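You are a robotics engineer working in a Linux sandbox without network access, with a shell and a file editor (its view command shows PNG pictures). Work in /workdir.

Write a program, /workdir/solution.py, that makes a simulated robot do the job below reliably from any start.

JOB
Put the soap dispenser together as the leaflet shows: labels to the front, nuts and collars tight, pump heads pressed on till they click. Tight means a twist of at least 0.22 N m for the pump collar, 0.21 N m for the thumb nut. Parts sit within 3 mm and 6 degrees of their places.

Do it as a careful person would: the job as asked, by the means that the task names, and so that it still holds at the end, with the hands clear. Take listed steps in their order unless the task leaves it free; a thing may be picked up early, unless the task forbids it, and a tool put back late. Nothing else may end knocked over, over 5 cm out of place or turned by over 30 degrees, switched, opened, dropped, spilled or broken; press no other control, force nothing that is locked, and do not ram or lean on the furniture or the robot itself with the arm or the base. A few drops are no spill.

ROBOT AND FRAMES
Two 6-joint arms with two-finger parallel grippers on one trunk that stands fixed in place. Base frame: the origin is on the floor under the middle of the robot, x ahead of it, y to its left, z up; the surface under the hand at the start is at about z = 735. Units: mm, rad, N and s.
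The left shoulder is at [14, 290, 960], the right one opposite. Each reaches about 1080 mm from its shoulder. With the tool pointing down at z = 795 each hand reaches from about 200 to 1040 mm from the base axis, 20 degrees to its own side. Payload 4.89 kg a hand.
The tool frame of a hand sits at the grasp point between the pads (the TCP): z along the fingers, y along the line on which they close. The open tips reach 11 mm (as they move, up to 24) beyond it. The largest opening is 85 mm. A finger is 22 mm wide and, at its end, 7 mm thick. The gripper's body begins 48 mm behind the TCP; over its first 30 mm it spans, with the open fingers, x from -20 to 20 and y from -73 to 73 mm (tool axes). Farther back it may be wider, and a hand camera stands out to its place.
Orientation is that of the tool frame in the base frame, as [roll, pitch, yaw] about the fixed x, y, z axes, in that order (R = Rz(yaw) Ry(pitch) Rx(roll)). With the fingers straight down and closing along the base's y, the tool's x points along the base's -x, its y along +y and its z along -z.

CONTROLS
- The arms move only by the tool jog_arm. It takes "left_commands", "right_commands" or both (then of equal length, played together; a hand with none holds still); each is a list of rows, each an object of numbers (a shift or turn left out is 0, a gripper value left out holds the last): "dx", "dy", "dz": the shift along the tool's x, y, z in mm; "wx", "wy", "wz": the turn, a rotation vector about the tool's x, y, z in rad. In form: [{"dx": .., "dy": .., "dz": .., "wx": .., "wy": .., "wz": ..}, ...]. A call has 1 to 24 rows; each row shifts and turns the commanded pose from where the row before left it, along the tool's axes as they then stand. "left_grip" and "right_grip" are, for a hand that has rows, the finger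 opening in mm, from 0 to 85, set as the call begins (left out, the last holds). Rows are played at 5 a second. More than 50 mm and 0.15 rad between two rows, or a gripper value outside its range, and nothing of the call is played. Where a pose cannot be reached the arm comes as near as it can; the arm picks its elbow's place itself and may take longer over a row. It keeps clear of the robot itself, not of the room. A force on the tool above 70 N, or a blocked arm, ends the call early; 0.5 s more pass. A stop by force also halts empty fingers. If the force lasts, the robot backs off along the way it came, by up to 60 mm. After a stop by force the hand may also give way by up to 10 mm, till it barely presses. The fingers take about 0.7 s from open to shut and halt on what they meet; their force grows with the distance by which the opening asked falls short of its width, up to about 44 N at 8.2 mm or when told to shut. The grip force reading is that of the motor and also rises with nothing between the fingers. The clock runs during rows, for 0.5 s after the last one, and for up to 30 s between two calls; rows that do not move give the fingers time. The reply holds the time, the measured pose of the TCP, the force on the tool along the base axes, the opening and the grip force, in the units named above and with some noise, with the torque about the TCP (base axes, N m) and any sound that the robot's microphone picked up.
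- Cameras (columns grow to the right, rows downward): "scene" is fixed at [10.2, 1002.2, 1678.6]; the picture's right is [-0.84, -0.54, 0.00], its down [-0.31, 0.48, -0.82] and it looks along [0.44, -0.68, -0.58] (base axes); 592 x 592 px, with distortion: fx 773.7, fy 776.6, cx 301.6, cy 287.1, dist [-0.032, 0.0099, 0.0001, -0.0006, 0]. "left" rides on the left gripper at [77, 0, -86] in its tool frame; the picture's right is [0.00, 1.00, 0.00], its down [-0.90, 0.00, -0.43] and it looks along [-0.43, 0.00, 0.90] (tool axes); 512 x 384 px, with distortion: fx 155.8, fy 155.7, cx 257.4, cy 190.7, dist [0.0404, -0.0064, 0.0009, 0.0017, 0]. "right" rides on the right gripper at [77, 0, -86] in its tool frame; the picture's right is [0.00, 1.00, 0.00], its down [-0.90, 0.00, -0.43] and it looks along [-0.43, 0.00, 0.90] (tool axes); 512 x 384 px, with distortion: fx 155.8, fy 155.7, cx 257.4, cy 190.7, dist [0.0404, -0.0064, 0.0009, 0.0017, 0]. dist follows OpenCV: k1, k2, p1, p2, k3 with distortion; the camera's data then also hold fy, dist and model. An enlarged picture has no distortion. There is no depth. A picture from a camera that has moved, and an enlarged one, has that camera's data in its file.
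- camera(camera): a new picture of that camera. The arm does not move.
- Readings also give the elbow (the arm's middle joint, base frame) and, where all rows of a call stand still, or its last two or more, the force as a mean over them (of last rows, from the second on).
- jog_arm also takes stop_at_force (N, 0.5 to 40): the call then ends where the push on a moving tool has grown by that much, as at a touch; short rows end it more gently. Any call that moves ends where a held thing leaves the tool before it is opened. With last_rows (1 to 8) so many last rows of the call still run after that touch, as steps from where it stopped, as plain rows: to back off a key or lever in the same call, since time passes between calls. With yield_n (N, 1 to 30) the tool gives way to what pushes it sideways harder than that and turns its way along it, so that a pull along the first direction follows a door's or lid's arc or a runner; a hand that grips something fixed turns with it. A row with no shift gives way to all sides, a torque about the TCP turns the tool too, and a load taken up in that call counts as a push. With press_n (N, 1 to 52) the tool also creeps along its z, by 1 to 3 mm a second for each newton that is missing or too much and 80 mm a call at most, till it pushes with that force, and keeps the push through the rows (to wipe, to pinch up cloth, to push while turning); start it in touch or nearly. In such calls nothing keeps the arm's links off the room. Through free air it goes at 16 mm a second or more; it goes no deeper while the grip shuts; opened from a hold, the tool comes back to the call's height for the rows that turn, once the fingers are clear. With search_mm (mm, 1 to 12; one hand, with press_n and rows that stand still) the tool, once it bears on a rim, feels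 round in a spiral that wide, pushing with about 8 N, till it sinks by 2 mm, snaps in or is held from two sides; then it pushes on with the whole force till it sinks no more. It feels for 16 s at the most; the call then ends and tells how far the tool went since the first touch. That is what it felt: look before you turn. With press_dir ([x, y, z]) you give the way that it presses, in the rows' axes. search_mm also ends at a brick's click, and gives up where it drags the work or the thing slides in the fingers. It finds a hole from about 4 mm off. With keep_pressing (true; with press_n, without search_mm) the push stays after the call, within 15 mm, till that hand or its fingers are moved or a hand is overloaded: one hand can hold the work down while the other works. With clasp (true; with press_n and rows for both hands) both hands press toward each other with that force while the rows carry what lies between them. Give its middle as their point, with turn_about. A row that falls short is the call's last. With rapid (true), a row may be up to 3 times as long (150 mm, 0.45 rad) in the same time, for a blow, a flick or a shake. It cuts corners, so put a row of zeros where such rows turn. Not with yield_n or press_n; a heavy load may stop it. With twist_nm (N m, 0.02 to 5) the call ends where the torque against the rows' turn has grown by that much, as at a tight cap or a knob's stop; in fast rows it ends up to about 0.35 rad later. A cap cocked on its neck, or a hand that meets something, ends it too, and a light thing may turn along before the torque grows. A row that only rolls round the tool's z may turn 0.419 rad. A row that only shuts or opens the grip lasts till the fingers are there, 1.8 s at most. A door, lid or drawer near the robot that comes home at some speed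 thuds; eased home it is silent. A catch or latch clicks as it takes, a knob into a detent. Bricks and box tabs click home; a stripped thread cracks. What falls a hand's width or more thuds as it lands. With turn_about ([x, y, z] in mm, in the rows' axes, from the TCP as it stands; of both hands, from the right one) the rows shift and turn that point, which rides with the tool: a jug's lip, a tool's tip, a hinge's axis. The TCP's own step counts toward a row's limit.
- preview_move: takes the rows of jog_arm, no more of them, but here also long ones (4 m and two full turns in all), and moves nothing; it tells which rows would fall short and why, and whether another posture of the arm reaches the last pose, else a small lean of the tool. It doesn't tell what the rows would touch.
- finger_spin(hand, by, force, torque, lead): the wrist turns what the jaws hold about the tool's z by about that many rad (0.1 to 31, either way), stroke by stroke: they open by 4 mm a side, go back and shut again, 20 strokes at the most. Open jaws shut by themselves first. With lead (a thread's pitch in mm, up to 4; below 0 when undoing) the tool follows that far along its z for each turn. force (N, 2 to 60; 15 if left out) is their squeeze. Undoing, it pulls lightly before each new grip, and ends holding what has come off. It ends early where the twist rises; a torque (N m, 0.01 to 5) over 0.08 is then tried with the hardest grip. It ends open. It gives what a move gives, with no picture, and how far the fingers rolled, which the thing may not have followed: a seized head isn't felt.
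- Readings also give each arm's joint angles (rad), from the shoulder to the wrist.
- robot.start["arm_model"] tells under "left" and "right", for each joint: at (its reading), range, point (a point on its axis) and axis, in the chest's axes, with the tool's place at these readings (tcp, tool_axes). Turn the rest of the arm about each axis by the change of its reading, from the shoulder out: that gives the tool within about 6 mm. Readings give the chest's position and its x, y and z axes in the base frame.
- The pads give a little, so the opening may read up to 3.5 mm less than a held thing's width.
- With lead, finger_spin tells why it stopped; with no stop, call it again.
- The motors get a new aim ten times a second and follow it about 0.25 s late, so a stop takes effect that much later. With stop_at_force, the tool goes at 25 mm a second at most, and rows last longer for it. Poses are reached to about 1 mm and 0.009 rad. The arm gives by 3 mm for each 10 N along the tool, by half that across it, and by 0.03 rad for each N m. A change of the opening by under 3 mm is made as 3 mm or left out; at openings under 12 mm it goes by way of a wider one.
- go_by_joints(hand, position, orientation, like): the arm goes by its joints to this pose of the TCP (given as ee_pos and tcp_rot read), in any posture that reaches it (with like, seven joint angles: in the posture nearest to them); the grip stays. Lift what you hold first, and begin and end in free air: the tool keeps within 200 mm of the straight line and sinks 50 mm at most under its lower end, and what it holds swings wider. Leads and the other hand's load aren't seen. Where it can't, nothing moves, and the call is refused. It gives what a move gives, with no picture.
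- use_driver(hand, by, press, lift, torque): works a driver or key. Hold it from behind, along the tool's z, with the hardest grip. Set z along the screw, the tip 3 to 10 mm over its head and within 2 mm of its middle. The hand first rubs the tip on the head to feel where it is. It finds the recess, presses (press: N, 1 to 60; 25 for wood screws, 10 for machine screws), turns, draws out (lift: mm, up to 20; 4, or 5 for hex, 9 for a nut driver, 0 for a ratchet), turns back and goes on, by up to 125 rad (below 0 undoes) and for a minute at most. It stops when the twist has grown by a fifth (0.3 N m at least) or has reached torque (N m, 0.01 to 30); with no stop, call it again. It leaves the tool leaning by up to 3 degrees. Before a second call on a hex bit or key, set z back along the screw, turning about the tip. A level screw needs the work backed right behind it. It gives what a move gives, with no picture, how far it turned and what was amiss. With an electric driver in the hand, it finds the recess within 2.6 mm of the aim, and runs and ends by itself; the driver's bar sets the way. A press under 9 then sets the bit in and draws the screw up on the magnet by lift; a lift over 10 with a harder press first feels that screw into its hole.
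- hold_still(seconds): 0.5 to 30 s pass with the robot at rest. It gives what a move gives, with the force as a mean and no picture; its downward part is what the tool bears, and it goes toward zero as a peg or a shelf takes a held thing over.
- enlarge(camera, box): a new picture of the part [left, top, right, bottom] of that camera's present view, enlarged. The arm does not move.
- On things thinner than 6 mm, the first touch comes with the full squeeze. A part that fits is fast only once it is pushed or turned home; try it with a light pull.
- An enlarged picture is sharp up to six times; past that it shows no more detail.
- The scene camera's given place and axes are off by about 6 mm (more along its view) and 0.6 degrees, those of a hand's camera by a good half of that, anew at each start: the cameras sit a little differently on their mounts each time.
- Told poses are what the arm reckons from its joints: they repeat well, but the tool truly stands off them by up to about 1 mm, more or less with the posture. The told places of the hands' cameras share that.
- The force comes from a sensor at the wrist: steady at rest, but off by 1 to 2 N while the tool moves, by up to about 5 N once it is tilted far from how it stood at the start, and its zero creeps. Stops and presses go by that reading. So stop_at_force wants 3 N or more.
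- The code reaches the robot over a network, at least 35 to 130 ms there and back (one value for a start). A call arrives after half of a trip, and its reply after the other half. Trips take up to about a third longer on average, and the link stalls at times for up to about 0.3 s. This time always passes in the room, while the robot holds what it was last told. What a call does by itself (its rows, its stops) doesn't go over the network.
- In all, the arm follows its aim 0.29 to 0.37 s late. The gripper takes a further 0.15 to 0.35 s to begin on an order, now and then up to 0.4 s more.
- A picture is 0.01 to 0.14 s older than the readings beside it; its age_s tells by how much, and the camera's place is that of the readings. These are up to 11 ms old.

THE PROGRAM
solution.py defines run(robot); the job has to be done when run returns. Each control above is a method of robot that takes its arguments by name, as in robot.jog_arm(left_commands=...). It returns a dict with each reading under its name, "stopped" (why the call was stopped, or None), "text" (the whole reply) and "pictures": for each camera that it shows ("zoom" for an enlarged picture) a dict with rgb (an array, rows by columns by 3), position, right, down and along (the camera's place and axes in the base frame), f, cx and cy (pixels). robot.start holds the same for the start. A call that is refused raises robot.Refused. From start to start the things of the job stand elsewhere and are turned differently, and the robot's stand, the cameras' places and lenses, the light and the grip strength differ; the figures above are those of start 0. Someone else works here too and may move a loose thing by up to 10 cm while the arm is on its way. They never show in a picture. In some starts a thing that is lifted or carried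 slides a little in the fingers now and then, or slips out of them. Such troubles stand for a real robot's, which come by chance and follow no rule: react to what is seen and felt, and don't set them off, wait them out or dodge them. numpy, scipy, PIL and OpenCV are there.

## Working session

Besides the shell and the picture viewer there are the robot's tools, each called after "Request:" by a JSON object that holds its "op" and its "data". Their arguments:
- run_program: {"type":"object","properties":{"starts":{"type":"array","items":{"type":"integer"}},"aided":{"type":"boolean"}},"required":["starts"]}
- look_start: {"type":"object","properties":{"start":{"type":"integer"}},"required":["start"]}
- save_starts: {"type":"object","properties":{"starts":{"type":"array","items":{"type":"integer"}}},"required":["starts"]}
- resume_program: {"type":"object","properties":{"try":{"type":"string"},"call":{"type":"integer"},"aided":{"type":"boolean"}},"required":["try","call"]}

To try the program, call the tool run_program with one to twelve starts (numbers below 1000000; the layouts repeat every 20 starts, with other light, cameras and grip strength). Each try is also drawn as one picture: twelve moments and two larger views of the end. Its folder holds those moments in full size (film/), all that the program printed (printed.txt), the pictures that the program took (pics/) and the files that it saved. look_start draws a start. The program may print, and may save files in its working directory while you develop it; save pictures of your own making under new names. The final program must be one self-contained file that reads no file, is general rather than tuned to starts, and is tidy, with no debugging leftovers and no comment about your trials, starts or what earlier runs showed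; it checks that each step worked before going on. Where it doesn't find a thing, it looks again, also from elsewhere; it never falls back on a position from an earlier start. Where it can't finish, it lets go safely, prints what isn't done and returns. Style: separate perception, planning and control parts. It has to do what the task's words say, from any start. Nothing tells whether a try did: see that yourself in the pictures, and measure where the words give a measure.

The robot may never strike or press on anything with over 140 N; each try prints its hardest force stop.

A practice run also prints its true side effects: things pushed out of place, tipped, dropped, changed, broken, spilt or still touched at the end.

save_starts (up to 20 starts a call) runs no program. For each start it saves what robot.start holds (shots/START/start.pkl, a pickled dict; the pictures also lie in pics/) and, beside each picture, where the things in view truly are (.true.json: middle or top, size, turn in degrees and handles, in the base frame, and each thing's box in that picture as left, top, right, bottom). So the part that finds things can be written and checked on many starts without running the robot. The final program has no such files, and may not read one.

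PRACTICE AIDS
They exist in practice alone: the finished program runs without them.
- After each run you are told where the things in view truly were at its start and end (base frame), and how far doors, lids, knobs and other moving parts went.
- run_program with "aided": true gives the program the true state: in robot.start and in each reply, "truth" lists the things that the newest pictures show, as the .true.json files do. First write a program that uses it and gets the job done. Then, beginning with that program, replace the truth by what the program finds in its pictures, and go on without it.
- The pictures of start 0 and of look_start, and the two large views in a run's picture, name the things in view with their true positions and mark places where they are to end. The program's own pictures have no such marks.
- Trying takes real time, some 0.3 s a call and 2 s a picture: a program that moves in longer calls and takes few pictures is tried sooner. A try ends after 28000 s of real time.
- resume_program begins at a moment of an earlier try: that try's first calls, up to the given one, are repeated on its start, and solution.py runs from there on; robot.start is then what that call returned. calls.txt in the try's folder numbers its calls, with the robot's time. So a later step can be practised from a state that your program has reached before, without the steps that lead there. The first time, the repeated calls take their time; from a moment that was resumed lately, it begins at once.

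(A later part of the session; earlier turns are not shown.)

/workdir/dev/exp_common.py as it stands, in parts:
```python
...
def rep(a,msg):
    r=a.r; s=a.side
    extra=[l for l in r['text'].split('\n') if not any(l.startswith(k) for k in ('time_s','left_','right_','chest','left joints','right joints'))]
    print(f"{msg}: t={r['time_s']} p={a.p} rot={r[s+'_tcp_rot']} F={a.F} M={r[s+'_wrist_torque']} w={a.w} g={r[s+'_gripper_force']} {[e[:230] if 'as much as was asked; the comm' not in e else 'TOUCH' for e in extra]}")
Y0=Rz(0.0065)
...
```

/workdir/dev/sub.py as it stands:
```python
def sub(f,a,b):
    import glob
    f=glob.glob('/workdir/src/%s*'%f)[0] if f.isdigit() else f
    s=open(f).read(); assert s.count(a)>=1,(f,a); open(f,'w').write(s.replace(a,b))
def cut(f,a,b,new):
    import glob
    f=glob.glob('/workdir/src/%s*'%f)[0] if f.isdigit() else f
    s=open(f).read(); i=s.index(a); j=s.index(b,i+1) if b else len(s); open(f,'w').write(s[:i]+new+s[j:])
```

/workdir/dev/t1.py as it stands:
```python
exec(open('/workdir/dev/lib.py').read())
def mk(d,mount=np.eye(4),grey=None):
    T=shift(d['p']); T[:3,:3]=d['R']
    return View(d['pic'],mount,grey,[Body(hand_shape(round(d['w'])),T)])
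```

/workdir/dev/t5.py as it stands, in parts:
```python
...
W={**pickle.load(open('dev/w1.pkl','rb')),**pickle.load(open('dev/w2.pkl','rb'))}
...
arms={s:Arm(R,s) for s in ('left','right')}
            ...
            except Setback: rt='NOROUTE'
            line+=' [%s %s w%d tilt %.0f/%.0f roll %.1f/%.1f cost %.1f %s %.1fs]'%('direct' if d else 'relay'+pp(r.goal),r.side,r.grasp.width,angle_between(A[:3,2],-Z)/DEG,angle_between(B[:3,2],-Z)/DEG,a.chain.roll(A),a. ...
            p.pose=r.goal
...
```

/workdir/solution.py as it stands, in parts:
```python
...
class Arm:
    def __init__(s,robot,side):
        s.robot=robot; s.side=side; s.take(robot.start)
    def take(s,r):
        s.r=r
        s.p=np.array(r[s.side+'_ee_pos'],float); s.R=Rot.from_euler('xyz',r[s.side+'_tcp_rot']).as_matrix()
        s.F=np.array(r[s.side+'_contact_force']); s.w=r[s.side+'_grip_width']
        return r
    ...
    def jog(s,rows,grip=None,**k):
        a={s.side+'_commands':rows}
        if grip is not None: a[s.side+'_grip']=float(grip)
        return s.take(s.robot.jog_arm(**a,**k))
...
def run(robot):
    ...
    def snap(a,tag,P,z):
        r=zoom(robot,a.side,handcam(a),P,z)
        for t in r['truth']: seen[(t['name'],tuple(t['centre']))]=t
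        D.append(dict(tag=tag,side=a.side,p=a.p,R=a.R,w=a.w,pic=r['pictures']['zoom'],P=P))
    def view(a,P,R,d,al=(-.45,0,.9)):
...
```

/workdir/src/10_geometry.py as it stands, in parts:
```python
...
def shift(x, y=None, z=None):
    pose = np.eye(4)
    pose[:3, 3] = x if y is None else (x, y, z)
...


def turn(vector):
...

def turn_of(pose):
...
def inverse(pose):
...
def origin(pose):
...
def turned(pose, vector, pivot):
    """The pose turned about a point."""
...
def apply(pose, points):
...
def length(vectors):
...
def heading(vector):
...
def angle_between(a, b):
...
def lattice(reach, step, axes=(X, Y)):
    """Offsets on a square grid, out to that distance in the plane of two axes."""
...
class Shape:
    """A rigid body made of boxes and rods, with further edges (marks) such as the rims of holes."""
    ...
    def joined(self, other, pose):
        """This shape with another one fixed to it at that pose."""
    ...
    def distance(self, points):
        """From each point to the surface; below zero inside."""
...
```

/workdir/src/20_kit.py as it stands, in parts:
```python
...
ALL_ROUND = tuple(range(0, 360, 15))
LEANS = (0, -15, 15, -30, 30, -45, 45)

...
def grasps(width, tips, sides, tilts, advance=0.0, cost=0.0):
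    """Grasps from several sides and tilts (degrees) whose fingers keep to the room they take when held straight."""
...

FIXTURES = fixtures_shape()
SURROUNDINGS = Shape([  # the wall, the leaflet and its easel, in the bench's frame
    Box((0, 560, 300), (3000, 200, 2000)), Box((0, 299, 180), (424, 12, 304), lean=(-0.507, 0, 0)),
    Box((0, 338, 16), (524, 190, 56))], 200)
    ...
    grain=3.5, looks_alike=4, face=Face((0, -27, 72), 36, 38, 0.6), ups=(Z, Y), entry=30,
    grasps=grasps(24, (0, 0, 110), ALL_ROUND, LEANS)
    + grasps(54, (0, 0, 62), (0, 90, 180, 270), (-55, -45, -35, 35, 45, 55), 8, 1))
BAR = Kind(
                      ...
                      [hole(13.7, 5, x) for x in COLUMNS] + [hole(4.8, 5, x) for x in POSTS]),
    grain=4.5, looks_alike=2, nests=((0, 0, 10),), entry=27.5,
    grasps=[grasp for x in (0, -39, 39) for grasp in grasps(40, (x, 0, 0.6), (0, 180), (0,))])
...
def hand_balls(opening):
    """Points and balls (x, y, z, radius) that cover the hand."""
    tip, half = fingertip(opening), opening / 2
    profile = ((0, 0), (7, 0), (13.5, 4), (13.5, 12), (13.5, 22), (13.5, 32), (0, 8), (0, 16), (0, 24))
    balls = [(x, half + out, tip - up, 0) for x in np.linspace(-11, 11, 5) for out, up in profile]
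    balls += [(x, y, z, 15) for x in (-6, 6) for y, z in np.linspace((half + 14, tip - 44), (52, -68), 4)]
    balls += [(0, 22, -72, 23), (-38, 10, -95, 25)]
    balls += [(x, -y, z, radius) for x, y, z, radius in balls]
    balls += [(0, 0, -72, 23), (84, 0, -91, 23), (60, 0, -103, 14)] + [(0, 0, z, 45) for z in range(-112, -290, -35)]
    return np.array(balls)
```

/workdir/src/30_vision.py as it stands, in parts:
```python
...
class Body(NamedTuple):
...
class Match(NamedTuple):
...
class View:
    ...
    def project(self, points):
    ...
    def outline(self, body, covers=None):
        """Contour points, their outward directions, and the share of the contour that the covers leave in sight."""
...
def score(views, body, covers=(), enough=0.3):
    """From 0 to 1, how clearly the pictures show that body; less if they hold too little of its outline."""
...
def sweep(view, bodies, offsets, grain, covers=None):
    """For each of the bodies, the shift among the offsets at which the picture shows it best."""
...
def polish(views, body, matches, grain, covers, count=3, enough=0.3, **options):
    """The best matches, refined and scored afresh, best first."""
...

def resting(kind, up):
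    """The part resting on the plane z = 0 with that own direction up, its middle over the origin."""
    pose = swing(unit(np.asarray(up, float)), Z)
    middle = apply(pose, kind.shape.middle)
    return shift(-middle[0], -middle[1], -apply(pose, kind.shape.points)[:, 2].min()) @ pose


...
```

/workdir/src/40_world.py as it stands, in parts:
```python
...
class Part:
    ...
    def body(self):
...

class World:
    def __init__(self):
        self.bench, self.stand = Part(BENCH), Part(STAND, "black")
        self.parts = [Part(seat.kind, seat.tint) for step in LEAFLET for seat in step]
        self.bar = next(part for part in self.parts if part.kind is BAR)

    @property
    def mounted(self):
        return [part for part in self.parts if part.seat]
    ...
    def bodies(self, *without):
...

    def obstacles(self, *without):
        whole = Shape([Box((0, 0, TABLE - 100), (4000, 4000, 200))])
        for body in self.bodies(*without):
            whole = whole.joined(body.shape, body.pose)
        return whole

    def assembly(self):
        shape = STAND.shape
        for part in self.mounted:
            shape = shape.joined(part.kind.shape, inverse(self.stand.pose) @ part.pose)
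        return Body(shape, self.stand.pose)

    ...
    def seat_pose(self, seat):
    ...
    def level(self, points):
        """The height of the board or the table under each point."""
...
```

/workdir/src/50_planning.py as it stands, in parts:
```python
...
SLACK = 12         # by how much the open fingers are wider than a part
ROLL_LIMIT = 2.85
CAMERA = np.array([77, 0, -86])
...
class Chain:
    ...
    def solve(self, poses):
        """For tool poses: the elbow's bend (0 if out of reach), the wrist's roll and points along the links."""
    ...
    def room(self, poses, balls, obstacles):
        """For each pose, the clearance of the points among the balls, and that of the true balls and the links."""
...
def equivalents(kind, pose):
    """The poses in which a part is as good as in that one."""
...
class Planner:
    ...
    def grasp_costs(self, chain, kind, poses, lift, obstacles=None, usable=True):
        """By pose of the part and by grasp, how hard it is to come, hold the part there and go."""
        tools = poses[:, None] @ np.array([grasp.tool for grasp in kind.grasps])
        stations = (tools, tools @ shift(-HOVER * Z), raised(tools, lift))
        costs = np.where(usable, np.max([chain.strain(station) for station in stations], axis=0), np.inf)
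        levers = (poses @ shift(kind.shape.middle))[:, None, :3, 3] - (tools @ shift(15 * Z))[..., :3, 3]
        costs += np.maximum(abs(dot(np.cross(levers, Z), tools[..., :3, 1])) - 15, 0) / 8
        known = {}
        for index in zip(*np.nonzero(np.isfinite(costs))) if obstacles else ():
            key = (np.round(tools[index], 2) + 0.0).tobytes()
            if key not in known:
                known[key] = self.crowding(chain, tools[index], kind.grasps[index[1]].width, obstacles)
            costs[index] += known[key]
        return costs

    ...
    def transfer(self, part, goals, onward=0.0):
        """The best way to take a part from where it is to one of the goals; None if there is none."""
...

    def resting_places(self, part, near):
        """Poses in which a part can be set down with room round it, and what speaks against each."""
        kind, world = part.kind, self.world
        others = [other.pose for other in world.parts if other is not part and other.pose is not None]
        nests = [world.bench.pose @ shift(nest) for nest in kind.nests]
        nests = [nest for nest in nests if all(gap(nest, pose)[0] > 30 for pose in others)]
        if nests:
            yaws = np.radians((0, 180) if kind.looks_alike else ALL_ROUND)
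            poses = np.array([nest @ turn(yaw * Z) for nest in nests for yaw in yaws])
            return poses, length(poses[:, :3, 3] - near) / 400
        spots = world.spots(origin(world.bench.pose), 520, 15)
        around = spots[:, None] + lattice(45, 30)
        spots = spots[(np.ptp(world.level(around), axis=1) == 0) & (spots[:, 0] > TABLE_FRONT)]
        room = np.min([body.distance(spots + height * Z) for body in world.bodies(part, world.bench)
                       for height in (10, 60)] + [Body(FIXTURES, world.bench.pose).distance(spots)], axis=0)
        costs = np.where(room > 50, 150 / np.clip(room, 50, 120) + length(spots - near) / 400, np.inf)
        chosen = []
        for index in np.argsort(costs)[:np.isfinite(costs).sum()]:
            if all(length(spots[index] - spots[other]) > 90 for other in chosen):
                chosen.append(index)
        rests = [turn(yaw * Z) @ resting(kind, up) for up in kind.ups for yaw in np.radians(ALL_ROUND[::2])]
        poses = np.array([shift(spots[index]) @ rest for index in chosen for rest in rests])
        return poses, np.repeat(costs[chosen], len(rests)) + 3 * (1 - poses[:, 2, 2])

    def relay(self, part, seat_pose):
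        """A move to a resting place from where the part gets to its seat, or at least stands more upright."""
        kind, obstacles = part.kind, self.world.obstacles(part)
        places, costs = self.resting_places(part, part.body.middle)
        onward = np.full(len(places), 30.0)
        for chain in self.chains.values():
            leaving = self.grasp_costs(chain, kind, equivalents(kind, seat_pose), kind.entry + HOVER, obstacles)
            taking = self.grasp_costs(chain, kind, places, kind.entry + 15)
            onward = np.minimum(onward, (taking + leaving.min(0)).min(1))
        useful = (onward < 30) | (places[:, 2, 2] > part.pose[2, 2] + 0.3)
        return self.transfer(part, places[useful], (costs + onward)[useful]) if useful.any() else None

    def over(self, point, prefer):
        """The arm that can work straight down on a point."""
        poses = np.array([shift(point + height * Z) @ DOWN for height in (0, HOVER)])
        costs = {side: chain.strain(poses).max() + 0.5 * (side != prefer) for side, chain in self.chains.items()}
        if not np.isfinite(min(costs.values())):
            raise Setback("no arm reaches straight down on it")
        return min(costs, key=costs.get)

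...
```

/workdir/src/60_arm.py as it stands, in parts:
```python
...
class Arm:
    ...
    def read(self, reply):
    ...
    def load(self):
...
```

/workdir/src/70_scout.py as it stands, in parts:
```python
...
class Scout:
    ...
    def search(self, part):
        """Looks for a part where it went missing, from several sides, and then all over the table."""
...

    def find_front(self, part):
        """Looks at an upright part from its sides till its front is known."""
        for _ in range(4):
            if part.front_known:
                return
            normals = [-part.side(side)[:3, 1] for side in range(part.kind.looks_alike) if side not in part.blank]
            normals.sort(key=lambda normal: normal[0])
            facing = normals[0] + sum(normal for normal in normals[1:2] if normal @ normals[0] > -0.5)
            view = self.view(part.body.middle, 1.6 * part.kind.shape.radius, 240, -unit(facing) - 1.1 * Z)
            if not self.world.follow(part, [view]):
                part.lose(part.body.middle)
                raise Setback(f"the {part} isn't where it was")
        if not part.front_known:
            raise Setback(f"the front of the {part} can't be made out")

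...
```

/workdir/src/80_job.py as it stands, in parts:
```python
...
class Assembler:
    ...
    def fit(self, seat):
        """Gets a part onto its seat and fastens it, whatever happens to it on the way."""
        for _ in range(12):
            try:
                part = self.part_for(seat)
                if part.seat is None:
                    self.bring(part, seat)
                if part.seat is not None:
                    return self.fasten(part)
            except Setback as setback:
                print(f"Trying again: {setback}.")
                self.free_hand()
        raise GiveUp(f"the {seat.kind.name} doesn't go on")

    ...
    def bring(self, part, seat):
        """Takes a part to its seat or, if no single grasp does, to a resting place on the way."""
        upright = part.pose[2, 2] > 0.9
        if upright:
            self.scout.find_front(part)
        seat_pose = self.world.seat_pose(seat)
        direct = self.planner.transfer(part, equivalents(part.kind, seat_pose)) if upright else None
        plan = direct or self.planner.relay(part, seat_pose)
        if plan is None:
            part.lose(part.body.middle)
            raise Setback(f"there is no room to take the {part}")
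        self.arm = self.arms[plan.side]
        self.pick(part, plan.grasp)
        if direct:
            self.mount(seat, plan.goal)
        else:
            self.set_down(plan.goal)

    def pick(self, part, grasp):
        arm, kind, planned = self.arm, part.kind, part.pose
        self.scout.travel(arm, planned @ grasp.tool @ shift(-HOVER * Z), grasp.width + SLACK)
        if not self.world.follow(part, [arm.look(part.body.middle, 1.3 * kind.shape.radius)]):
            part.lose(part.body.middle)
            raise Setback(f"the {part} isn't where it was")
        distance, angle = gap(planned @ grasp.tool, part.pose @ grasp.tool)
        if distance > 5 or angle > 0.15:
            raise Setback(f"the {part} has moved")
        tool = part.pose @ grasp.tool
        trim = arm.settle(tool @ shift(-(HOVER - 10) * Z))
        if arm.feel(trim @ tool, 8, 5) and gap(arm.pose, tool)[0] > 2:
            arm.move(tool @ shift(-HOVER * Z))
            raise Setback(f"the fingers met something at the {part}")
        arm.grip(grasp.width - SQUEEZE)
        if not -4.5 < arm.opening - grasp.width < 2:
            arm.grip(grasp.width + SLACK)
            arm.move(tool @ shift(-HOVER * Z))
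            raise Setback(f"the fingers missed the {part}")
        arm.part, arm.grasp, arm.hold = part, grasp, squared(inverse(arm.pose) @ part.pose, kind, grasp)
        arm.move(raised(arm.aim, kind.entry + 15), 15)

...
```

```bash
cd /workdir && cat > dev/t6.py <<'E'
import sys; sys.argv=sys.argv[:1]
exec(open('/workdir/dev/t5.py').read())
def world(s):
    w=World()
    for p,T in zip((w.bench,w.stand,*w.parts),W[s]): p.pose=T
    return w,Planner(w,{k:a.chain for k,a in arms.items()})
def show(w,p,pose,ob,idx):
    for i in idx:
        g=p.kind.grasps[i]; T=pose@g.tool
        if -T[2,2]<.45: continue
        print('  ',i,g.width,'z',T[:3,2],'x',T[:3,0],[ (np.array(a.chain.solve(T)[:2]),np.ravel(a.chain.room(T[None],hand_balls(g.width+12),ob))) for a in arms.values()])
w,pl=world(100); p=w.parts[-1]; print(p,pp(p.pose)); show(w,p,p.pose,w.obstacles(),[0,1,2,35,36,37])
w,pl=world(101); p=w.parts[0]; print(p,pp(p.pose)); show(w,p,p.pose,w.obstacles(),[0,1,2,7,8,9]); show(w,p,w.seat_pose(LEAFLET[0][0]),w.obstacles(p),[0,1,2,7,8,9])
p=w.bar; print(p,pp(p.pose)); show(w,p,p.pose,w.obstacles(),range(6))
for s,i in ((108,4),(108,5),(115,3)):
    w,pl=world(s); p=w.parts[i]; print(p,pp(p.pose),p.pose[:3,2]); show(w,p,p.pose,w.obstacles(),range(168,192))
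E
python3 dev/t6.py | sed 's/array//g' | tail -n +3
```

```text
pump head (622.0 -441.1 747.0 | yaw -77.7 tilt 0.0)
   0 26 z [-0. -0. -1.] x [-0.98 -0.21  0.  ] [(([0.  , 1.08]), ([ 5.57, -5.58])), (([ 1.98, -0.49]), ([ 5.57, -5.58]))]
   1 26 z [ 0.25  0.06 -0.97] x [-0.94 -0.21 -0.26] [(([0.  , 1.12]), ([ 5.5 , 25.38])), (([ 2.17, -0.54]), ([ 5.5 , 25.38]))]
   2 26 z [-0.25 -0.06 -0.97] x [-0.94 -0.21  0.26] [(([0., 1.]), ([  6.  , -25.84])), (([ 1.75, -0.43]), ([  6.  , -25.84]))]
   35 26 z [-0. -0. -1.] x [ 0.98  0.21 -0.  ] [(([ 0.  , -2.07]), ([  5.57, -21.13])), (([1.98, 2.65]), ([  5.57, -21.13]))]
   36 26 z [-0.25 -0.06 -0.97] x [ 0.94  0.21 -0.26] [(([ 0.  , -2.14]), ([  6.  , -16.87])), (([1.75, 2.72]), ([  6.  , -16.87]))]
   37 26 z [ 0.25  0.06 -0.97] x [0.94 0.21 0.26] [(([ 0.  , -2.02]), ([5.5 , 0.64])), (([2.17, 2.6 ]), ([5.5 , 0.64]))]
green name tag (658.9 -355.1 747.0 | yaw -89.5 tilt 0.0)
   0 46 z [-0.  0. -1.] x [-1.   -0.01  0.  ] [(([0.  , 0.79]), ([ 6.  , 14.51])), (([ 1.87, -0.13]), ([ 6.  , 14.51]))]
   1 46 z [ 0.26  0.   -0.97] x [-0.97 -0.01 -0.26] [(([0.  , 0.82]), ([ 6.  , 18.44])), (([ 2.07, -0.14]), ([ 6.  , 18.44]))]
   2 46 z [-0.26 -0.   -0.97] x [-0.97 -0.01  0.26] [(([0.  , 0.72]), ([ 6.  , 15.69])), (([ 1.63, -0.11]), ([ 6.  , 15.69]))]
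   7 46 z [-0.  0. -1.] x [ 1.    0.01 -0.  ] [(([ 0.  , -2.35]), ([ 6.  , 14.51])), (([1.87, 3.02]), ([ 6.  , 14.51]))]
   8 46 z [-0.26 -0.   -0.97] x [ 0.97  0.01 -0.26] [(([ 0.  , -2.42]), ([ 6.  , 15.69])), (([1.63, 3.03]), ([ 6.  , 15.69]))]
   9 46 z [ 0.26  0.   -0.97] x [0.97 0.01 0.26] [(([ 0.  , -2.32]), ([ 6.  , 18.44])), (([2.07, 3.  ]), ([ 6.  , 18.44]))]
   0 46 z [ 0.  0. -1.] x [1.   0.03 0.  ] [(([ 0.74, -2.7 ]), ([ 2.15, 15.73])), (([ 1.02, -2.86]), ([ 2.15, 15.73]))]
   1 46 z [-0.26 -0.01 -0.97] x [ 0.97  0.03 -0.26] [(([ 0.  , -2.74]), ([ 2.77, -7.67])), (([ 0.6 , -2.89]), ([ 2.77, -7.67]))]
   2 46 z [ 0.26  0.01 -0.97] x [0.97 0.03 0.26] [(([ 1.06, -2.68]), ([ 0.21, -6.39])), (([ 1.3 , -2.85]), ([ 0.21, -6.39]))]
   7 46 z [ 0.  0. -1.] x [-1.   -0.03 -0.  ] [(([0.74, 0.44]), ([ 2.15, 15.73])), (([1.02, 0.28]), ([ 2.15, 15.73]))]
   8 46 z [ 0.26  0.01 -0.97] x [-0.97 -0.03 -0.26] [(([1.06, 0.46]), ([ 0.21, -6.39])), (([1.3 , 0.29]), ([ 0.21, -6.39]))]
   9 46 z [-0.26 -0.01 -0.97] x [-0.97 -0.03  0.26] [(([0. , 0.4]), ([ 2.77, 25.23])), (([0.6 , 0.25]), ([ 2.77, 25.23]))]
lock bar (660.3 18.2 757.0 | yaw -90.0 tilt 0.0)
   0 40 z [-0.  0. -1.] x [0. 1. 0.] [(([ 1.45, -1.17]), ([5.67, 4.89])), (([1.37, 2.02]), ([5.67, 4.89]))]
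   1 40 z [-0.  0. -1.] x [-0. -1. -0.] [(([1.45, 1.97]), ([5.67, 4.89])), (([ 1.37, -1.12]), ([5.67, 4.89]))]
   2 40 z [-0.  0. -1.] x [0. 1. 0.] [(([ 1.52, -1.22]), ([5.15, 4.39])), (([1.27, 2.07]), ([5.15, 4.39]))]
   3 40 z [-0.  0. -1.] x [-0. -1. -0.] [(([1.52, 1.92]), ([5.15, 4.39])), (([ 1.27, -1.07]), ([5.15, 4.39]))]
   4 40 z [-0.  0. -1.] x [0. 1. 0.] [(([ 1.36, -1.12]), ([6.  , 5.89])), (([1.45, 1.97]), ([6.  , 5.89]))]
   5 40 z [-0.  0. -1.] x [-0. -1. -0.] [(([1.36, 2.02]), ([6.  , 5.89])), (([ 1.45, -1.17]), ([6.  , 5.89]))]
orange bottle (799.0 424.0 762.0 | yaw -150.5 tilt 90.0) [ 0.96  0.3  -0.  ]
   168 54 z [-0.55 -0.17 -0.82] x [-0.78 -0.24  0.57] [(([0.  , 0.07]), ([  6.  , -55.77])), (([0. , 0.3]), ([  6.  , -76.82]))]
   169 54 z [-0.68 -0.21 -0.71] x [-0.68 -0.21  0.71] [(([0.  , 0.06]), ([  6.  , -93.42])), (([0.  , 0.25]), ([   6.  , -115.76]))]
   170 54 z [-0.78 -0.24 -0.57] x [-0.55 -0.17  0.82] [(([0.  , 0.05]), ([   6. , -124.6])), (([0. , 0.2]), ([   6.  , -151.47]))]
   183 54 z [-0.78 -0.24 -0.57] x [ 0.55  0.17 -0.82] [(([ 0.  , -3.09]), ([   6. , -124.6])), (([ 0.  , -2.94]), ([   6.  , -151.47]))]
   184 54 z [-0.68 -0.21 -0.71] x [ 0.68  0.21 -0.71] [(([ 0.  , -3.08]), ([  6.  , -93.42])), (([ 0.  , -2.89]), ([   6.  , -115.76]))]
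   185 54 z [-0.55 -0.17 -0.82] x [ 0.78  0.24 -0.57] [(([ 0.  , -3.07]), ([  6.  , -55.77])), (([ 0.  , -2.84]), ([  6.  , -76.82]))]
purple bottle (490.9 488.7 762.0 | yaw -109.9 tilt 90.0) [-0.94  0.34 -0.  ]
   177 54 z [ 0.77 -0.28 -0.57] x [-0.54  0.19 -0.82] [(([ 2.91, -1.87]), ([  6.  , -11.13])), (([0.  , 1.66]), ([  6.  , -11.13]))]
   178 54 z [ 0.67 -0.24 -0.71] x [-0.67  0.24 -0.71] [(([ 2.89, -1.62]), ([6.  , 5.32])), (([0.  , 1.61]), ([6.  , 5.32]))]
   179 54 z [ 0.54 -0.19 -0.82] x [-0.77  0.28 -0.57] [(([ 2.83, -1.42]), ([6.  , 5.14])), (([0.  , 1.56]), ([6.  , 5.14]))]
   186 54 z [ 0.54 -0.19 -0.82] x [ 0.77 -0.28  0.57] [(([2.83, 1.72]), ([6.  , 5.14])), (([ 0.  , -1.58]), ([6.  , 5.14]))]
   187 54 z [ 0.67 -0.24 -0.71] x [ 0.67 -0.24  0.71] [(([2.89, 1.52]), ([6.  , 5.32])), (([ 0.  , -1.54]), ([6.  , 5.32]))]
   188 54 z [ 0.77 -0.28 -0.57] x [ 0.54 -0.19  0.82] [(([2.91, 1.27]), ([6. , 5.2])), (([ 0.  , -1.48]), ([6. , 5.2]))]
green bottle (842.2 468.2 762.0 | yaw 77.4 tilt 90.0) [ 0.98 -0.22 -0.  ]
   177 54 z [-0.8   0.18 -0.57] x [ 0.56 -0.12 -0.82] [(([0.  , 2.95]), ([   6.  , -141.54])), (([ 0.  , -2.62]), ([   6.  , -155.88]))]
   178 54 z [-0.69  0.15 -0.71] x [ 0.69 -0.15 -0.71] [(([0.  , 2.89]), ([   6.  , -116.03])), (([ 0.  , -2.51]), ([   6.  , -121.12]))]
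   179 54 z [-0.56  0.12 -0.82] x [ 0.8  -0.18 -0.57] [(([0.  , 2.85]), ([  6.  , -76.88])), (([ 0.  , -2.43]), ([  6.  , -84.22]))]
   186 54 z [-0.56  0.12 -0.82] x [-0.8   0.18  0.57] [(([ 0.  , -0.29]), ([  6.  , -76.88])), (([0.  , 0.72]), ([  6.  , -84.22]))]
   187 54 z [-0.69  0.15 -0.71] x [-0.69  0.15  0.71] [(([ 0.  , -0.25]), ([   6.  , -116.03])), (([0.  , 0.63]), ([   6.  , -121.12]))]
   188 54 z [-0.8   0.18 -0.57] x [-0.56  0.12  0.82] [(([ 0. , -0.2]), ([   6.  , -141.54])), (([0.  , 0.52]), ([   6.  , -155.88]))]
```

```bash
cd /workdir && python3 - <<'E'
exec(open('dev/sub.py').read())
sub('20','''    balls += [(0, 22, -72, 23), (-38, 10, -95, 25)]''','''    balls += [(0, 22, -72, 23), (-42, 11, -86, 14), (-42, 11, -103, 14)]''')
sub('20','''    grasps=grasps(24, (0, 0, 110), ALL_ROUND, LEANS)
    + grasps(54, (0, 0, 62), (0, 90, 180, 270), (-55, -45, -35, 35, 45, 55), 8, 1))''','''    grasps=grasps(24, (0, 0, 110), ALL_ROUND, LEANS) + grasps(54, (0, 0, 46), SQUARE, (-90, 90), 6)
    + grasps(54, (0, 0, 62), SQUARE, (-120, -55, -45, -35, 35, 45, 55, 120), 8))''')
sub('20','LEANS = (','SQUARE = (0, 90, 180, 270)\nLEANS = (')
sub('50','ROLL_LIMIT = 2.85','ROLL_LIMIT = 2.92')
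sub('50','shift(kind.shape.middle))[:, None','shift(kind.shape.middle * Z))[:, None')
cut('50','    def relay','    def over','''    def relay(self, part, seat_pose):
        """A move to the resting place from which the part gets to its seat most easily; None if there is none."""
        kind, obstacles = part.kind, self.world.obstacles(part)
        places, costs = self.resting_places(part, part.body.middle)
        tables = [self.grasp_costs(chain, kind, places, kind.entry + 25) for chain in self.chains.values()]
        onward = np.full(len(places), np.inf)
        for chain, table in zip(self.chains.values(), tables):
            seating = self.grasp_costs(chain, kind, equivalents(kind, seat_pose), kind.entry + HOVER, obstacles)
            onward = np.minimum(onward, np.where(places[:, 2, 2] > 0.9, (table + seating.min(0)).min(1), np.inf))
        for table in 2 * tables:
            onward = np.minimum(onward, 4 + (table + (table + onward[:, None]).min(0)).min(1))
        useful = np.isfinite(onward)
        return self.transfer(part, places[useful], (costs + onward)[useful]) if useful.any() else None

''')
sub('50',"len(rests)) + 3 * (1 - poses[:, 2, 2])","len(rests))")
E
python3 dev/t5.py 100 101 114 108 115 110 | grep -v ": .direct [a-z]* w.. tilt 0/0" | tail -n +3
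cat > /tmp/x.py <<'E'
exec(open('/workdir/dev/t6.py').read().split("w,pl=world(100)")[0])
w,pl=world(101); p=w.bar
print(pl.grasp_costs(arms['left'].chain,BAR,p.pose[None],40,w.obstacles()))
print(pl.grasp_costs(arms['left'].chain,BAR,equivalents(BAR,w.seat_pose(LEAFLET[2][0])),77,w.obstacles(p)))
E
python3 /tmp/x.py | tail -n +3
```

```text
100
  orange bottle: [relay(503.2 431.6 735.0 | yaw 180.0 tilt 0.0) left w24 tilt 52/45 roll 0.1/0.9 cost 7.9 17 rows z950 1.4s] [direct left w24 tilt 0/0 roll -0.3/2.1 cost 1.0 23 rows z1053 0.2s]
  purple bottle: [relay(698.2 401.6 735.0 | yaw -60.0 tilt 0.0) left w54 tilt 55/35 roll 0.8/0.4 cost 4.9 21 rows z900 1.2s] [direct left w24 tilt 0/0 roll -0.7/-0.4 cost 1.0 23 rows z1053 0.2s]
  pump head: [direct right w26 tilt 15/15 roll -0.8/-0.1 cost 1.5 16 rows z1014 0.1s]
101
  green bottle: [relay(630.3 513.2 735.0 | yaw 120.0 tilt 0.0) left w54 tilt 55/35 roll 1.0/0.1 cost 4.8 23 rows z900 3.2s] [direct left w24 tilt 0/0 roll -0.9/-0.6 cost 1.0 24 rows z1053 0.2s]
  purple bottle: [relay(510.3 303.2 735.0 | yaw 150.0 tilt 0.0) right w54 tilt 55/35 roll -2.4/-0.2 cost 4.9 23 rows z900 3.4s] [direct left w24 tilt 0/0 roll -0.0/-0.8 cost 0.9 16 rows z1053 0.2s]
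  lock bar: NONE
  dip pump: [direct right w14 tilt 15/15 roll -0.1/0.2 cost 1.9 18 rows z1111 0.1s]
114
  dip pump: [direct left w14 tilt 15/15 roll -0.1/0.1 cost 2.2 12 rows z1091 0.1s]
  dip pump: [direct right w14 tilt 30/30 roll 0.1/-0.1 cost 2.5 12 rows z1092 0.1s]
  dip pump: [direct right w14 tilt 15/15 roll 0.0/-0.1 cost 1.8 12 rows z1091 0.1s]
  pump head: [direct left w26 tilt 15/15 roll 0.3/-0.0 cost 1.5 16 rows z1014 0.1s]
  pump head: [direct right w26 tilt 15/15 roll -0.3/-2.7 cost 2.6 27 rows z1014 0.0s]
108
  orange bottle: NONE
  purple bottle: [relay(465.7 569.7 762.0 | yaw -30.0 tilt 90.0) left w54 tilt 0/0 roll -0.9/0.4 cost 9.4 13 rows z845 1.0s] [relay(432.4 512.1 735.0 | yaw 180.0 tilt 0.0) right w54 tilt 45/45 roll 0.0/2.7 cost 5.2 25 rows z899 1.7s] [direct left w24 tilt 0/0 roll -0.6/2.0 cost 1.0 24 rows z1053 0.2s]
  dip pump: [direct left w14 tilt 15/15 roll 0.0/-0.1 cost 1.8 12 rows z1091 0.1s]
115
  green bottle: [relay(972.6 447.8 762.0 | yaw -90.0 tilt 90.0) left w54 tilt 0/0 roll 2.7/-0.2 cost 9.6 23 rows z845 0.9s] [relay(906.1 447.8 735.0 | yaw 30.0 tilt 0.0) left w54 tilt 35/55 roll -0.2/1.7 cost 5.1 24 rows z897 0.8s] [direct left w24 tilt 0/0 roll 0.3/-1.4 cost 1.0 23 rows z1053 0.1s]
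  dip pump: [direct right w14 tilt 15/15 roll -0.0/0.1 cost 1.8 12 rows z1091 0.1s]
  dip pump: [direct right w14 tilt 15/15 roll 0.1/-0.0 cost 1.8 12 rows z1091 0.1s]
110
[[1.77 1.87 4.95 5.04 4.53 4.64]]
[[0.36 0.27 3.38 3.26 3.35 3.29]
 [0.27 0.36 3.29 3.35 3.26 3.38]]
```

```bash
cd /workdir && grep -E "^ (at|up|shut)" runs/006_start5/printed.txt | cut -c1-170 | head -24; cat > /tmp/x.py <<'E'
exec(open('/workdir/dev/t6.py').read().split("w,pl=world(100)")[0])
w,pl=world(108); p=w.parts[4]; show(w,p,p.pose,w.obstacles(),range(168,176))
print(pl.grasp_costs(arms['left'].chain,BOTTLE,p.pose[None],45,w.obstacles())[0,168:])
P,c=pl.resting_places(p,p.body.middle); print(P[::24,:3,3],c[::24])
E
python3 /tmp/x.py | tail -n +3| sed 's/array//g'
```

```text
 at: t=33.6 p=[ 548.4 -390.3  788.1] rot=[-3.141, -0.002, -3.133] F=[ 0.4 -0.1  0.8] M=[0.02, 0.04, 0.01] w=60.3 g=0.0 stop=None []
 shut: t=35.1 p=[ 548.4 -390.3  788.3] rot=[-3.141, 0.0, 3.142] F=[0.2 0.  0.7] M=[0.01, 0.02, 0.0] w=46.0 g=31.2 stop=None []
 up: t=38.1 p=[ 548.  -391.1  959.8] rot=[-3.141, -0.002, 3.142] F=[ 0.2  0.4 -0.6] M=[-0.05, 0.02, 0.0] w=46.0 g=31.9 stop=None []
 at: t=55.0 p=[ 548.  -239.7  788.4] rot=[3.14, -0.004, -3.135] F=[0.2 0.  0.2] M=[0.0, 0.02, 0.0] w=60.1 g=0.1 stop=None []
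 shut: t=56.5 p=[ 547.8 -239.6  788.6] rot=[-3.137, 0.001, -3.134] F=[0.1 0.3 0.4] M=[-0.01, 0.01, 0.01] w=46.0 g=33.6 stop=None []
 up: t=59.5 p=[ 546.9 -240.7  960.2] rot=[-3.137, 0.001, -3.134] F=[ 0.2 -0.3 -0.5] M=[0.03, 0.03, -0.01] w=46.0 g=33.3 stop=None []
 at: t=75.8 p=[ 548.2 -315.6  787.8] rot=[3.14, -0.007, -3.135] F=[0.2 0.1 0. ] M=[-0.02, 0.02, 0.01] w=60.1 g=0.1 stop=None []
 shut: t=77.3 p=[ 548.2 -315.7  787.9] rot=[3.135, 0.0, -3.135] F=[ 0.1 -0.1  0.2] M=[0.01, 0.03, -0.02] w=46.0 g=33.8 stop=None []
 up: t=80.3 p=[ 548.  -314.3  960. ] rot=[-3.141, -0.002, -3.135] F=[ 0.6  0.2 -0.3] M=[-0.03, 0.07, -0.01] w=46.0 g=33.3 stop=None []
 at: t=99.8 p=[699.1 280.2 881.1] rot=[3.141, 0.002, -1.834] F=[-0.1  0.2 -0.1] M=[-0.03, 0.0, 0.01] w=37.7 g=0.0 stop=None []
 shut: t=101.3 p=[699.1 280.2 881.1] rot=[-3.14, 0.002, -1.834] F=[ 0.1  0.1 -0.3] M=[-0.04, 0.01, -0.01] w=23.9 g=33.5 stop=None []
 up: t=104.3 p=[ 698.4  281.6 1059.8] rot=[3.141, 0.002, -1.834] F=[ 0.9  0.  -0.8] M=[0.0, 0.13, 0.0] w=23.9 g=33.7 stop=None []
 at: t=122.6 p=[738.4 355.9 881.5] rot=[-3.142, -0.004, -1.531] F=[ 0.4 -0.7 -0.4] M=[0.11, 0.07, -0.01] w=36.9 g=0.0 stop=None []
 shut: t=124.1 p=[738.4 356.  881.6] rot=[-3.14, -0.004, -1.531] F=[ 0.4 -1.   0.1] M=[0.14, 0.05, 0.0] w=23.9 g=32.6 stop=None []
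 up: t=127.0 p=[ 737.8  355.7 1059.8] rot=[-3.142, -0.004, -1.531] F=[ 0.8  0.3 -1. ] M=[-0.04, 0.12, -0.01] w=23.9 g=32.8 stop=None []
 at: t=146.4 p=[724.9 199.5 881.6] rot=[3.135, -0.005, -3.136] F=[ 0.7 -0.7  0. ] M=[0.1, 0.09, 0.0] w=36.9 g=0.0 stop=None []
 shut: t=147.9 p=[724.8 199.5 881.7] rot=[3.135, -0.005, -3.136] F=[ 0.5 -0.6  0.1] M=[0.1, 0.07, 0.0] w=23.9 g=33.2 stop=None []
 up: t=150.9 p=[ 724.1  200.6 1060.2] rot=[3.135, -0.005, -3.135] F=[ 0.4 -0.6 -1.1] M=[0.09, 0.06, -0.01] w=23.9 g=33.2 stop=None []
 at: t=166.7 p=[551.1  24.  773.7] rot=[-3.141, -0.002, 1.571] F=[ 1.  -0.4  0. ] M=[0.06, 0.16, 0.0] w=53.6 g=0.0 stop=None []
 shut: t=168.2 p=[551.1  24.  773.8] rot=[-3.141, 0.0, 1.571] F=[ 1.2 -0.1  0.1] M=[0.01, 0.23, 0.0] w=40.0 g=34.5 stop=None []
 up: t=171.4 p=[551.   24.3 960.2] rot=[-3.14, -0.004, 1.571] F=[ 0.4 -0.5 -2. ] M=[0.12, 0.07, -0.02] w=40.0 g=33.8 stop=None []
   168 54 z [-0. -0. -1.] x [-0.96 -0.3   0.  ] [(([1.16, 0.1 ]), ([6.  , 6.18])), (([0.  , 0.41]), ([  6.  , -42.74]))]
   173 54 z [-0. -0. -1.] x [ 0.96  0.3  -0.  ] [(([ 1.16, -3.04]), ([6.  , 6.18])), (([ 0.  , -2.73]), ([  6.  , -42.74]))]
[1.24  inf  inf  inf  inf  inf  inf  inf 2.28  inf  inf  inf  inf  inf  inf  inf  inf  inf  inf  inf  inf  inf  inf  inf  inf  inf  inf  inf  inf  inf  inf  inf  inf  inf  inf  inf  inf  inf  inf
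  inf]
[[ 867.41  437.15  735.  ]
 [ 807.41  512.15  735.  ]
 [ 717.41  542.15  735.  ]
 [ 747.41  422.15  747.  ]
 [ 627.41  572.15  735.  ]
 [ 417.41  347.15  735.  ]
 [ 417.41  242.15  735.  ]
 [ 402.41  152.15  735.  ]
 [ 942.41  377.15  735.  ]
 [ 417.41   62.15  735.  ]
 [ 402.41  -27.85  735.  ]
 [ 417.41 -132.85  735.  ]
 [ 882.41 -327.85  735.  ]
 [ 402.41 -222.85  735.  ]
 [ 522.41  572.15  735.  ]
 [ 417.41 -312.85  735.  ]
 [ 597.41 -447.85  735.  ]
 [ 432.41 -402.85  735.  ]
 [ 402.41  437.15  735.  ]
 [ 687.41 -432.85  735.  ]
 [ 807.41 -267.85  735.  ]
 [ 807.41 -387.85  735.  ]] [1.32 1.48 1.73 1.74 2.01 2.39 2.47 2.61 2.64 2.76 2.91 3.07 3.19 3.28 3.31 3.46 3.58 3.62 4.06 4.18 4.24 4.69]
```

```bash
cd /workdir && python3 - <<'E'
exec(open('dev/sub.py').read())
sub('20','Box((0, 560, 300), (3000, 200, 2000))','Box((0, 545, 300), (3000, 200, 2000))')
sub('20','nests=((0, 0, 10),)','nests=((0, 0, 10), (0, -22, 10))')
cut('50','    def resting_places','    def relay','''    def resting_places(self, part):
        """Poses in which a part can be set down with room round it, and what speaks against each."""
        kind, world = part.kind, self.world
        if kind.nests:
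            taken = [other.pose for other in world.parts if other is not part and other.pose is not None]
            nests = [world.bench.pose @ shift(nest) for nest in kind.nests]
            poses = [nest @ turn(yaw * Z) for nest in nests if all(gap(nest, pose)[0] > 30 for pose in taken)
                     for yaw in np.radians((0, 180) if kind.looks_alike else ALL_ROUND)]
            return np.reshape(poses, (-1, 4, 4)), np.array([gap(pose, part.pose)[0] / 400 for pose in poses])
        things = merged([Body(FIXTURES, world.bench.pose), *world.bodies(part, world.bench)])
        spots = world.spots(origin(world.bench.pose), 540, 15)
        spots = spots[(np.ptp(world.level(spots[:, None] + lattice(45, 30)), axis=1) == 0) & (spots[:, 0] > TABLE_FRONT)]
        room = np.minimum(things.distance(spots), things.distance(spots + 80 * Z))
        ways = length(spots - part.body.middle) + length(spots - origin(world.bench.pose))
        costs = np.where(room > 45, 200 / np.clip(room, 45, 120) + ways / 400, np.inf)
        chosen = []
        for index in np.argsort(costs)[:np.isfinite(costs).sum()]:
            if len(chosen) < 14 and all(length(spots[index] - spots[other]) > 90 for other in chosen):
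                chosen.append(index)
        rests = [turn(yaw * Z) @ resting(kind, up) @ turn(roll * Z) for up in kind.ups for yaw in np.radians(ALL_ROUND[::2])
                 for roll in np.radians(SQUARE[:kind.looks_alike if kind.face and not up[2] else 1])]
        places = [(shift(spots[index]) @ rest, costs[index]) for index in chosen for rest in rests]
        poses, costs = map(np.array, zip(*places))
        points = np.array([apply(pose, kind.shape.points[::8]) for pose in poses])
        free = (things.distance(points).min(1) > 15) & (np.ptp(world.level(points), axis=1) == 0)
        return poses[free], costs[free]

''')
sub('50','self.resting_places(part, part.body.middle)\n','self.resting_places(part)\n        if not len(places):\n            return None\n')
cut('40','    def obstacles','    def assembly','''    def obstacles(self, *without):
        return merged([Body(TABLE_TOP, np.eye(4)), *self.bodies(*without)])

''')
sub('40','''class World:''','''def merged(bodies):
    whole = Shape([])
    for body in bodies:
        whole = whole.joined(body.shape, body.pose)
    return whole


class World:''')
sub('20','FIXTURES = ','TABLE_TOP = Shape([Box((0, 0, TABLE - 100), (4000, 4000, 200))])\nFIXTURES = ')
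sub('30','def resting(','''def find_in_hand(view, kind, load, tool):
    """The best match for a part that may have slid and swivelled between the pads."""
    axes, pads = tool[:3, :3], apply(tool, 15 * Z)
    count = int(0.4 * kind.shape.radius / kind.grain)
    tries = [load.at(turned(load.pose, angle * axes[:, 1], pads)) for angle in np.linspace(-0.4, 0.4, 2 * count + 1)]
    rough = sweep(view, tries, lattice(14, kind.grain / 2, axes.T[::2]), kind.grain / 2, ())
    freedom = (3, 1, 3, 0.003, 0.05, 0.003 if kind.looks_alike != 1 else 0.1)
    return polish([view], load, [Match(1, load.pose)] + rough, kind.grain / 2, (), 4, 0.1, freedom=freedom, axes=axes)[0]


def resting(''')
sub('80','''        arm.part, arm.grasp, arm.hold = part, grasp, squared(inverse(arm.pose) @ part.pose, kind, grasp)
''','''        missed = origin(inverse(arm.pose) @ tool) * (1, 0, 1)
        arm.part, arm.grasp, arm.hold = part, grasp, shift(missed) @ inverse(grasp.tool)
''')
E
cat > dev/trace.py <<'E'


# ---- development trace (not part of the final program) ----
import time as _time, pickle as _pickle, traceback as _tb, os as _os
np.set_printoptions(precision=2, suppress=True, linewidth=200)
_N = [0, 0]; _IMS = []; _T0 = _time.time(); _A = []
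def _pp(T): return '(%.1f %.1f %.1f yaw %.1f tilt %.1f)' % (*origin(T), heading(T[:3, 0]) / DEG, angle_between(T[:3, 2], Z) / DEG)
def _draw(v, items, covers, text):
    im = (255 * (v.rgb[:, :, ::-1] / 255.) ** .7).astype(np.uint8).copy()
    for b in items:
        for p in v.project(v.outline(b, covers)[0]): cv2.circle(im, tuple(np.round(p * 16).astype(int)), 8, (0, 0, 255), -1, cv2.LINE_AA, 4)
    _N[1] += 1
    cv2.putText(im, '%d/%d %s' % (_N[1], _N[0], text), (4, 14), 0, .5, (255, 0, 0), 1, cv2.LINE_AA)
    _IMS.append((_N[1], _N[0], text, cv2.imencode('.jpg', im, [1, 85])[1].tobytes()))
    return _N[1]
class _Robot:
    def __init__(s, r): s.r = r; s.start = r.start; s.Refused = r.Refused
    def __getattr__(s, name):
        def call(**k):
            r = getattr(s.r, name)(**k); _N[0] += 1
            if name == 'jog_arm':
                a = 'left' if 'left_commands' in k else 'right'
                heard = [l for l in r['text'].split('\n') if 'heard' in l]
                opts = {x.split('_')[-1]: round(y, 2) for x, y in k.items() if 'comm' not in x}
                print('    #%d t%.0f %s n%d %s p%s F%s Mz%.2f w%.1f g%.0f %s %s' % (_N[0], r['time_s'], a[0], len(k[a + '_commands']), opts or '', r[a + '_ee_pos'], r[a + '_contact_force'], r[a + '_wrist_torque'][2], r[a + '_grip_width'], r[a + '_gripper_force'], ('STOP ' + r['stopped'][:60]) if r['stopped'] else '', heard or ''))
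            return r
        return call
def _wrap(cls, name, after):
    f = getattr(cls, name)
    def g(self, *a, **k):
        return after(f, self, *a, **k)
    setattr(cls, name, g)
_near = find_near
def find_near(views, kind, body, covers, reach, yaw_reach, **o):
    m = _near(views, kind, body, covers, reach, yaw_reach, **o)
    n = [_draw(v, [body.at(m.pose)], covers, '%s %.2f' % (kind.name, m.score)) for v in views] if yaw_reach else ''
    print('  near', kind.name, n, 'score %.2f' % m.score, _pp(m.pose), 'moved', origin(m.pose) - origin(body.pose), '%.1f' % (gap(m.pose, body.pose)[1] / DEG))
    return m
_inhand = find_in_hand
def find_in_hand(view, kind, load, tool):
    m = _inhand(view, kind, load, tool)
    print('  inhand', kind.name, _draw(view, [load.at(m.pose)], (), 'hand %s %.2f' % (kind.name, m.score)), 'score %.2f was %.2f' % (m.score, score([view], load, (), .1)), (load.at(m.pose).middle - load.middle) @ tool[:3, :3], turn_of(m.pose @ inverse(load.pose)) @ tool[:3, :3] / DEG)
    return m
def _adopt(f, self, part, views, matches):
    r = f(self, part, views, matches)
    if matches: print('  adopt', part, r, [round(m.score, 2) for m in matches[:4]], _pp(part.pose if r else matches[0].pose), [_draw(v, [part.body.at(part.pose if r else matches[0].pose)], (), 'search %s' % part) for v in views] if part.lost_at is not None or not r and len(matches) > 3 else '')
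    return r
_wrap(World, 'adopt', _adopt)
def _say(f, self, *a, **k):
    print(f.__name__.upper(), '#%d' % _N[0], *[_pp(x) if isinstance(x, np.ndarray) and x.shape == (4, 4) else 'w%d tilt %.0f' % (x.width, angle_between(x.tool[:3, 2], -Z) / DEG) if isinstance(x, Grasp) else (x.kind.name, x.place) if isinstance(x, Seat) else x if isinstance(x, Part) else '' for x in a], 'real %.0f' % (_time.time() - _T0))
    if f.__name__ in ('pick', 'fasten', 'search', 'inspect'): _keep()
    return f(self, *a, **k)
for _n in ('pick', 'mount', 'set_down', 'fasten', 'free_hand', 'inspect'):
    if hasattr(Assembler, _n): _wrap(Assembler, _n, _say)
for _n in ('search', 'find_front'): _wrap(Scout, _n, _say)
_STATES = {}
_SEATS = [s for st in LEAFLET for s in st]
def _keep():
    if not _A: return
    a = _A[0]; w = a.world
    _STATES[_N[0]] = copy.deepcopy(([{**{k: v for k, v in vars(p).items() if k != 'kind'}, 'seat': None if p.seat is None else _SEATS.index(p.seat)} for p in (w.bench, w.stand, *w.parts)], {s: (x.mount, x.grey) for s, x in a.arms.items()}))
def _init(f, self, robot):
    f(self, robot); _A.append(self)
    if _RESUME:
        parts, arms = _pickle.loads(_RESUME); w = self.world
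        for p, d in zip((w.bench, w.stand, *w.parts), parts): vars(p).update(d); p.seat = None if p.seat is None else _SEATS[p.seat]
        for s, x in self.arms.items(): x.mount, x.grey = arms[s]
        self.scout.survey = lambda: None
_wrap(Assembler, '__init__', _init)
_run = run
def run(robot):
    if _RESUME: robot.start['pictures'] = {s: robot.camera(camera=s)['pictures'][s] for s in ('left', 'right')}; robot.start.update(_pickle.loads(_MODEL)); _N[0] = _CALL + 2
    try: _run(_Robot(robot))
    except BaseException: print(_tb.format_exc())
    _keep()
    _pickle.dump(_IMS, open('ims.pkl', 'wb')); _pickle.dump(_STATES, open('states.pkl', 'wb'))
    print('real %.0f' % (_time.time() - _T0)); print('.' * 2600)
E
cat > dev/build.py <<'E'
import glob,sys,pickle
s='\n\n'.join(open(f).read() for f in sorted(glob.glob('/workdir/src/*.py')))
if sys.argv[1:2]!=['final']:
    s+='\n_RESUME=None\n'
    if len(sys.argv)>2:
        st=pickle.load(open('/workdir/shots/0/start.pkl','rb'))
        s+='_RESUME=%r\n_CALL=%s\n_MODEL=%r\n'%(pickle.dumps(pickle.load(open(sys.argv[1]+'/states.pkl','rb'))[int(sys.argv[2])]),sys.argv[2],pickle.dumps({k:st[k] for k in ('arm_model','chest position')}))
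    s+=open('/workdir/dev/trace.py').read()
compile(s,'solution.py','exec'); open('/workdir/solution.py','w').write(s)
E
cat > dev/ims.py <<'E'
"""ims.py run [numbers | text]: montage of the annotated pictures"""
import sys,pickle,cv2,numpy as np,glob,re
out=[]
for run in sys.argv[1].split(','):
    I=pickle.load(open(sorted(glob.glob('/workdir/runs/*%s/ims.pkl'%run))[-1],'rb'))
    for a in sys.argv[2:]:
        if re.fullmatch(r'\d+-\d+',a): lo,hi=map(int,a.split('-')); out+=[i for i in I if lo<=i[0]<=hi]
        else: out+=[i for i in I if (i[0]==int(a) if a.isdigit() else re.search(a,i[2]))]
ims=[cv2.imdecode(np.frombuffer(i[3],np.uint8),1) for i in out][:20]; c=min(len(ims),3 if len(ims)<10 else 4)
while len(ims)%c: ims.append(ims[0]*0)
m=np.vstack([np.hstack(ims[i:i+c]) for i in range(0,len(ims),c)])
if c==4: m=cv2.resize(m,None,fx=.8,fy=.8,interpolation=cv2.INTER_AREA)
cv2.imwrite('/workdir/viz/a.png',m)
E
python3 dev/t5.py 100 101 108 115 | grep -v ": .direct [a-z]* w.. tilt" | tail -n +3; python3 dev/build.py
```

```text
100
  orange bottle: [relay(503.2 401.6 735.0 | yaw 180.0 tilt 0.0) left w24 tilt 52/45 roll 0.1/1.0 cost 9.5 17 rows z950 1.1s] [direct left w24 tilt 0/0 roll -0.3/2.1 cost 1.0 22 rows z1053 0.2s]
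  purple bottle: [relay(653.2 431.6 735.0 | yaw -60.0 tilt 0.0) left w54 tilt 55/35 roll 0.8/0.3 cost 6.5 20 rows z900 1.4s] [direct left w24 tilt 0/0 roll -0.8/-0.4 cost 1.0 24 rows z1053 0.2s]
101
  green bottle: [relay(615.3 483.2 735.0 | yaw 120.0 tilt 0.0) left w54 tilt 55/35 roll 1.0/0.2 cost 6.5 23 rows z900 2.3s] [direct left w24 tilt 0/0 roll -0.9/-0.6 cost 1.0 23 rows z1053 0.2s]
  purple bottle: [relay(525.3 258.2 735.0 | yaw 150.0 tilt 0.0) right w54 tilt 55/35 roll -2.4/-0.2 cost 6.1 23 rows z900 2.1s] [direct left w24 tilt 0/0 roll -0.2/-1.0 cost 0.9 15 rows z1053 0.2s]
  lock bar: NONE
108
  orange bottle: [relay(870.7 379.6 762.0 | yaw 48.4 tilt 90.0) left w54 tilt 0/0 roll 0.1/1.9 cost 11.4 15 rows z845 1.1s] [relay(822.4 437.1 735.0 | yaw 0.0 tilt 0.0) left w54 tilt 55/35 roll 1.6/-0.2 cost 6.5 24 rows z900 1.8s] [direct left w24 tilt 0/0 roll 0.1/-1.0 cost 0.9 19 rows z1053 0.2s]
  purple bottle: [relay(490.0 485.4 762.0 | yaw -60.0 tilt 90.0) left w54 tilt 0/0 roll -0.9/0.1 cost 10.9 10 rows z845 1.1s] [relay(417.4 272.1 735.0 | yaw -120.0 tilt 0.0) right w54 tilt 45/45 roll 0.5/1.1 cost 6.3 22 rows z922 1.6s] [direct right w24 tilt 0/0 roll -0.1/-1.2 cost 0.9 19 rows z1053 0.2s]
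115
  green bottle: [relay(957.6 447.8 762.0 | yaw -90.0 tilt 90.0) left w54 tilt 0/0 roll 2.7/-0.2 cost 11.3 23 rows z845 1.2s] [relay(876.1 447.8 735.0 | yaw 0.0 tilt 0.0) left w54 tilt 35/55 roll -0.2/0.9 cost 6.6 23 rows z897 1.1s] [direct left w24 tilt 0/0 roll 0.1/-1.1 cost 0.9 19 rows z1053 0.1s]
```

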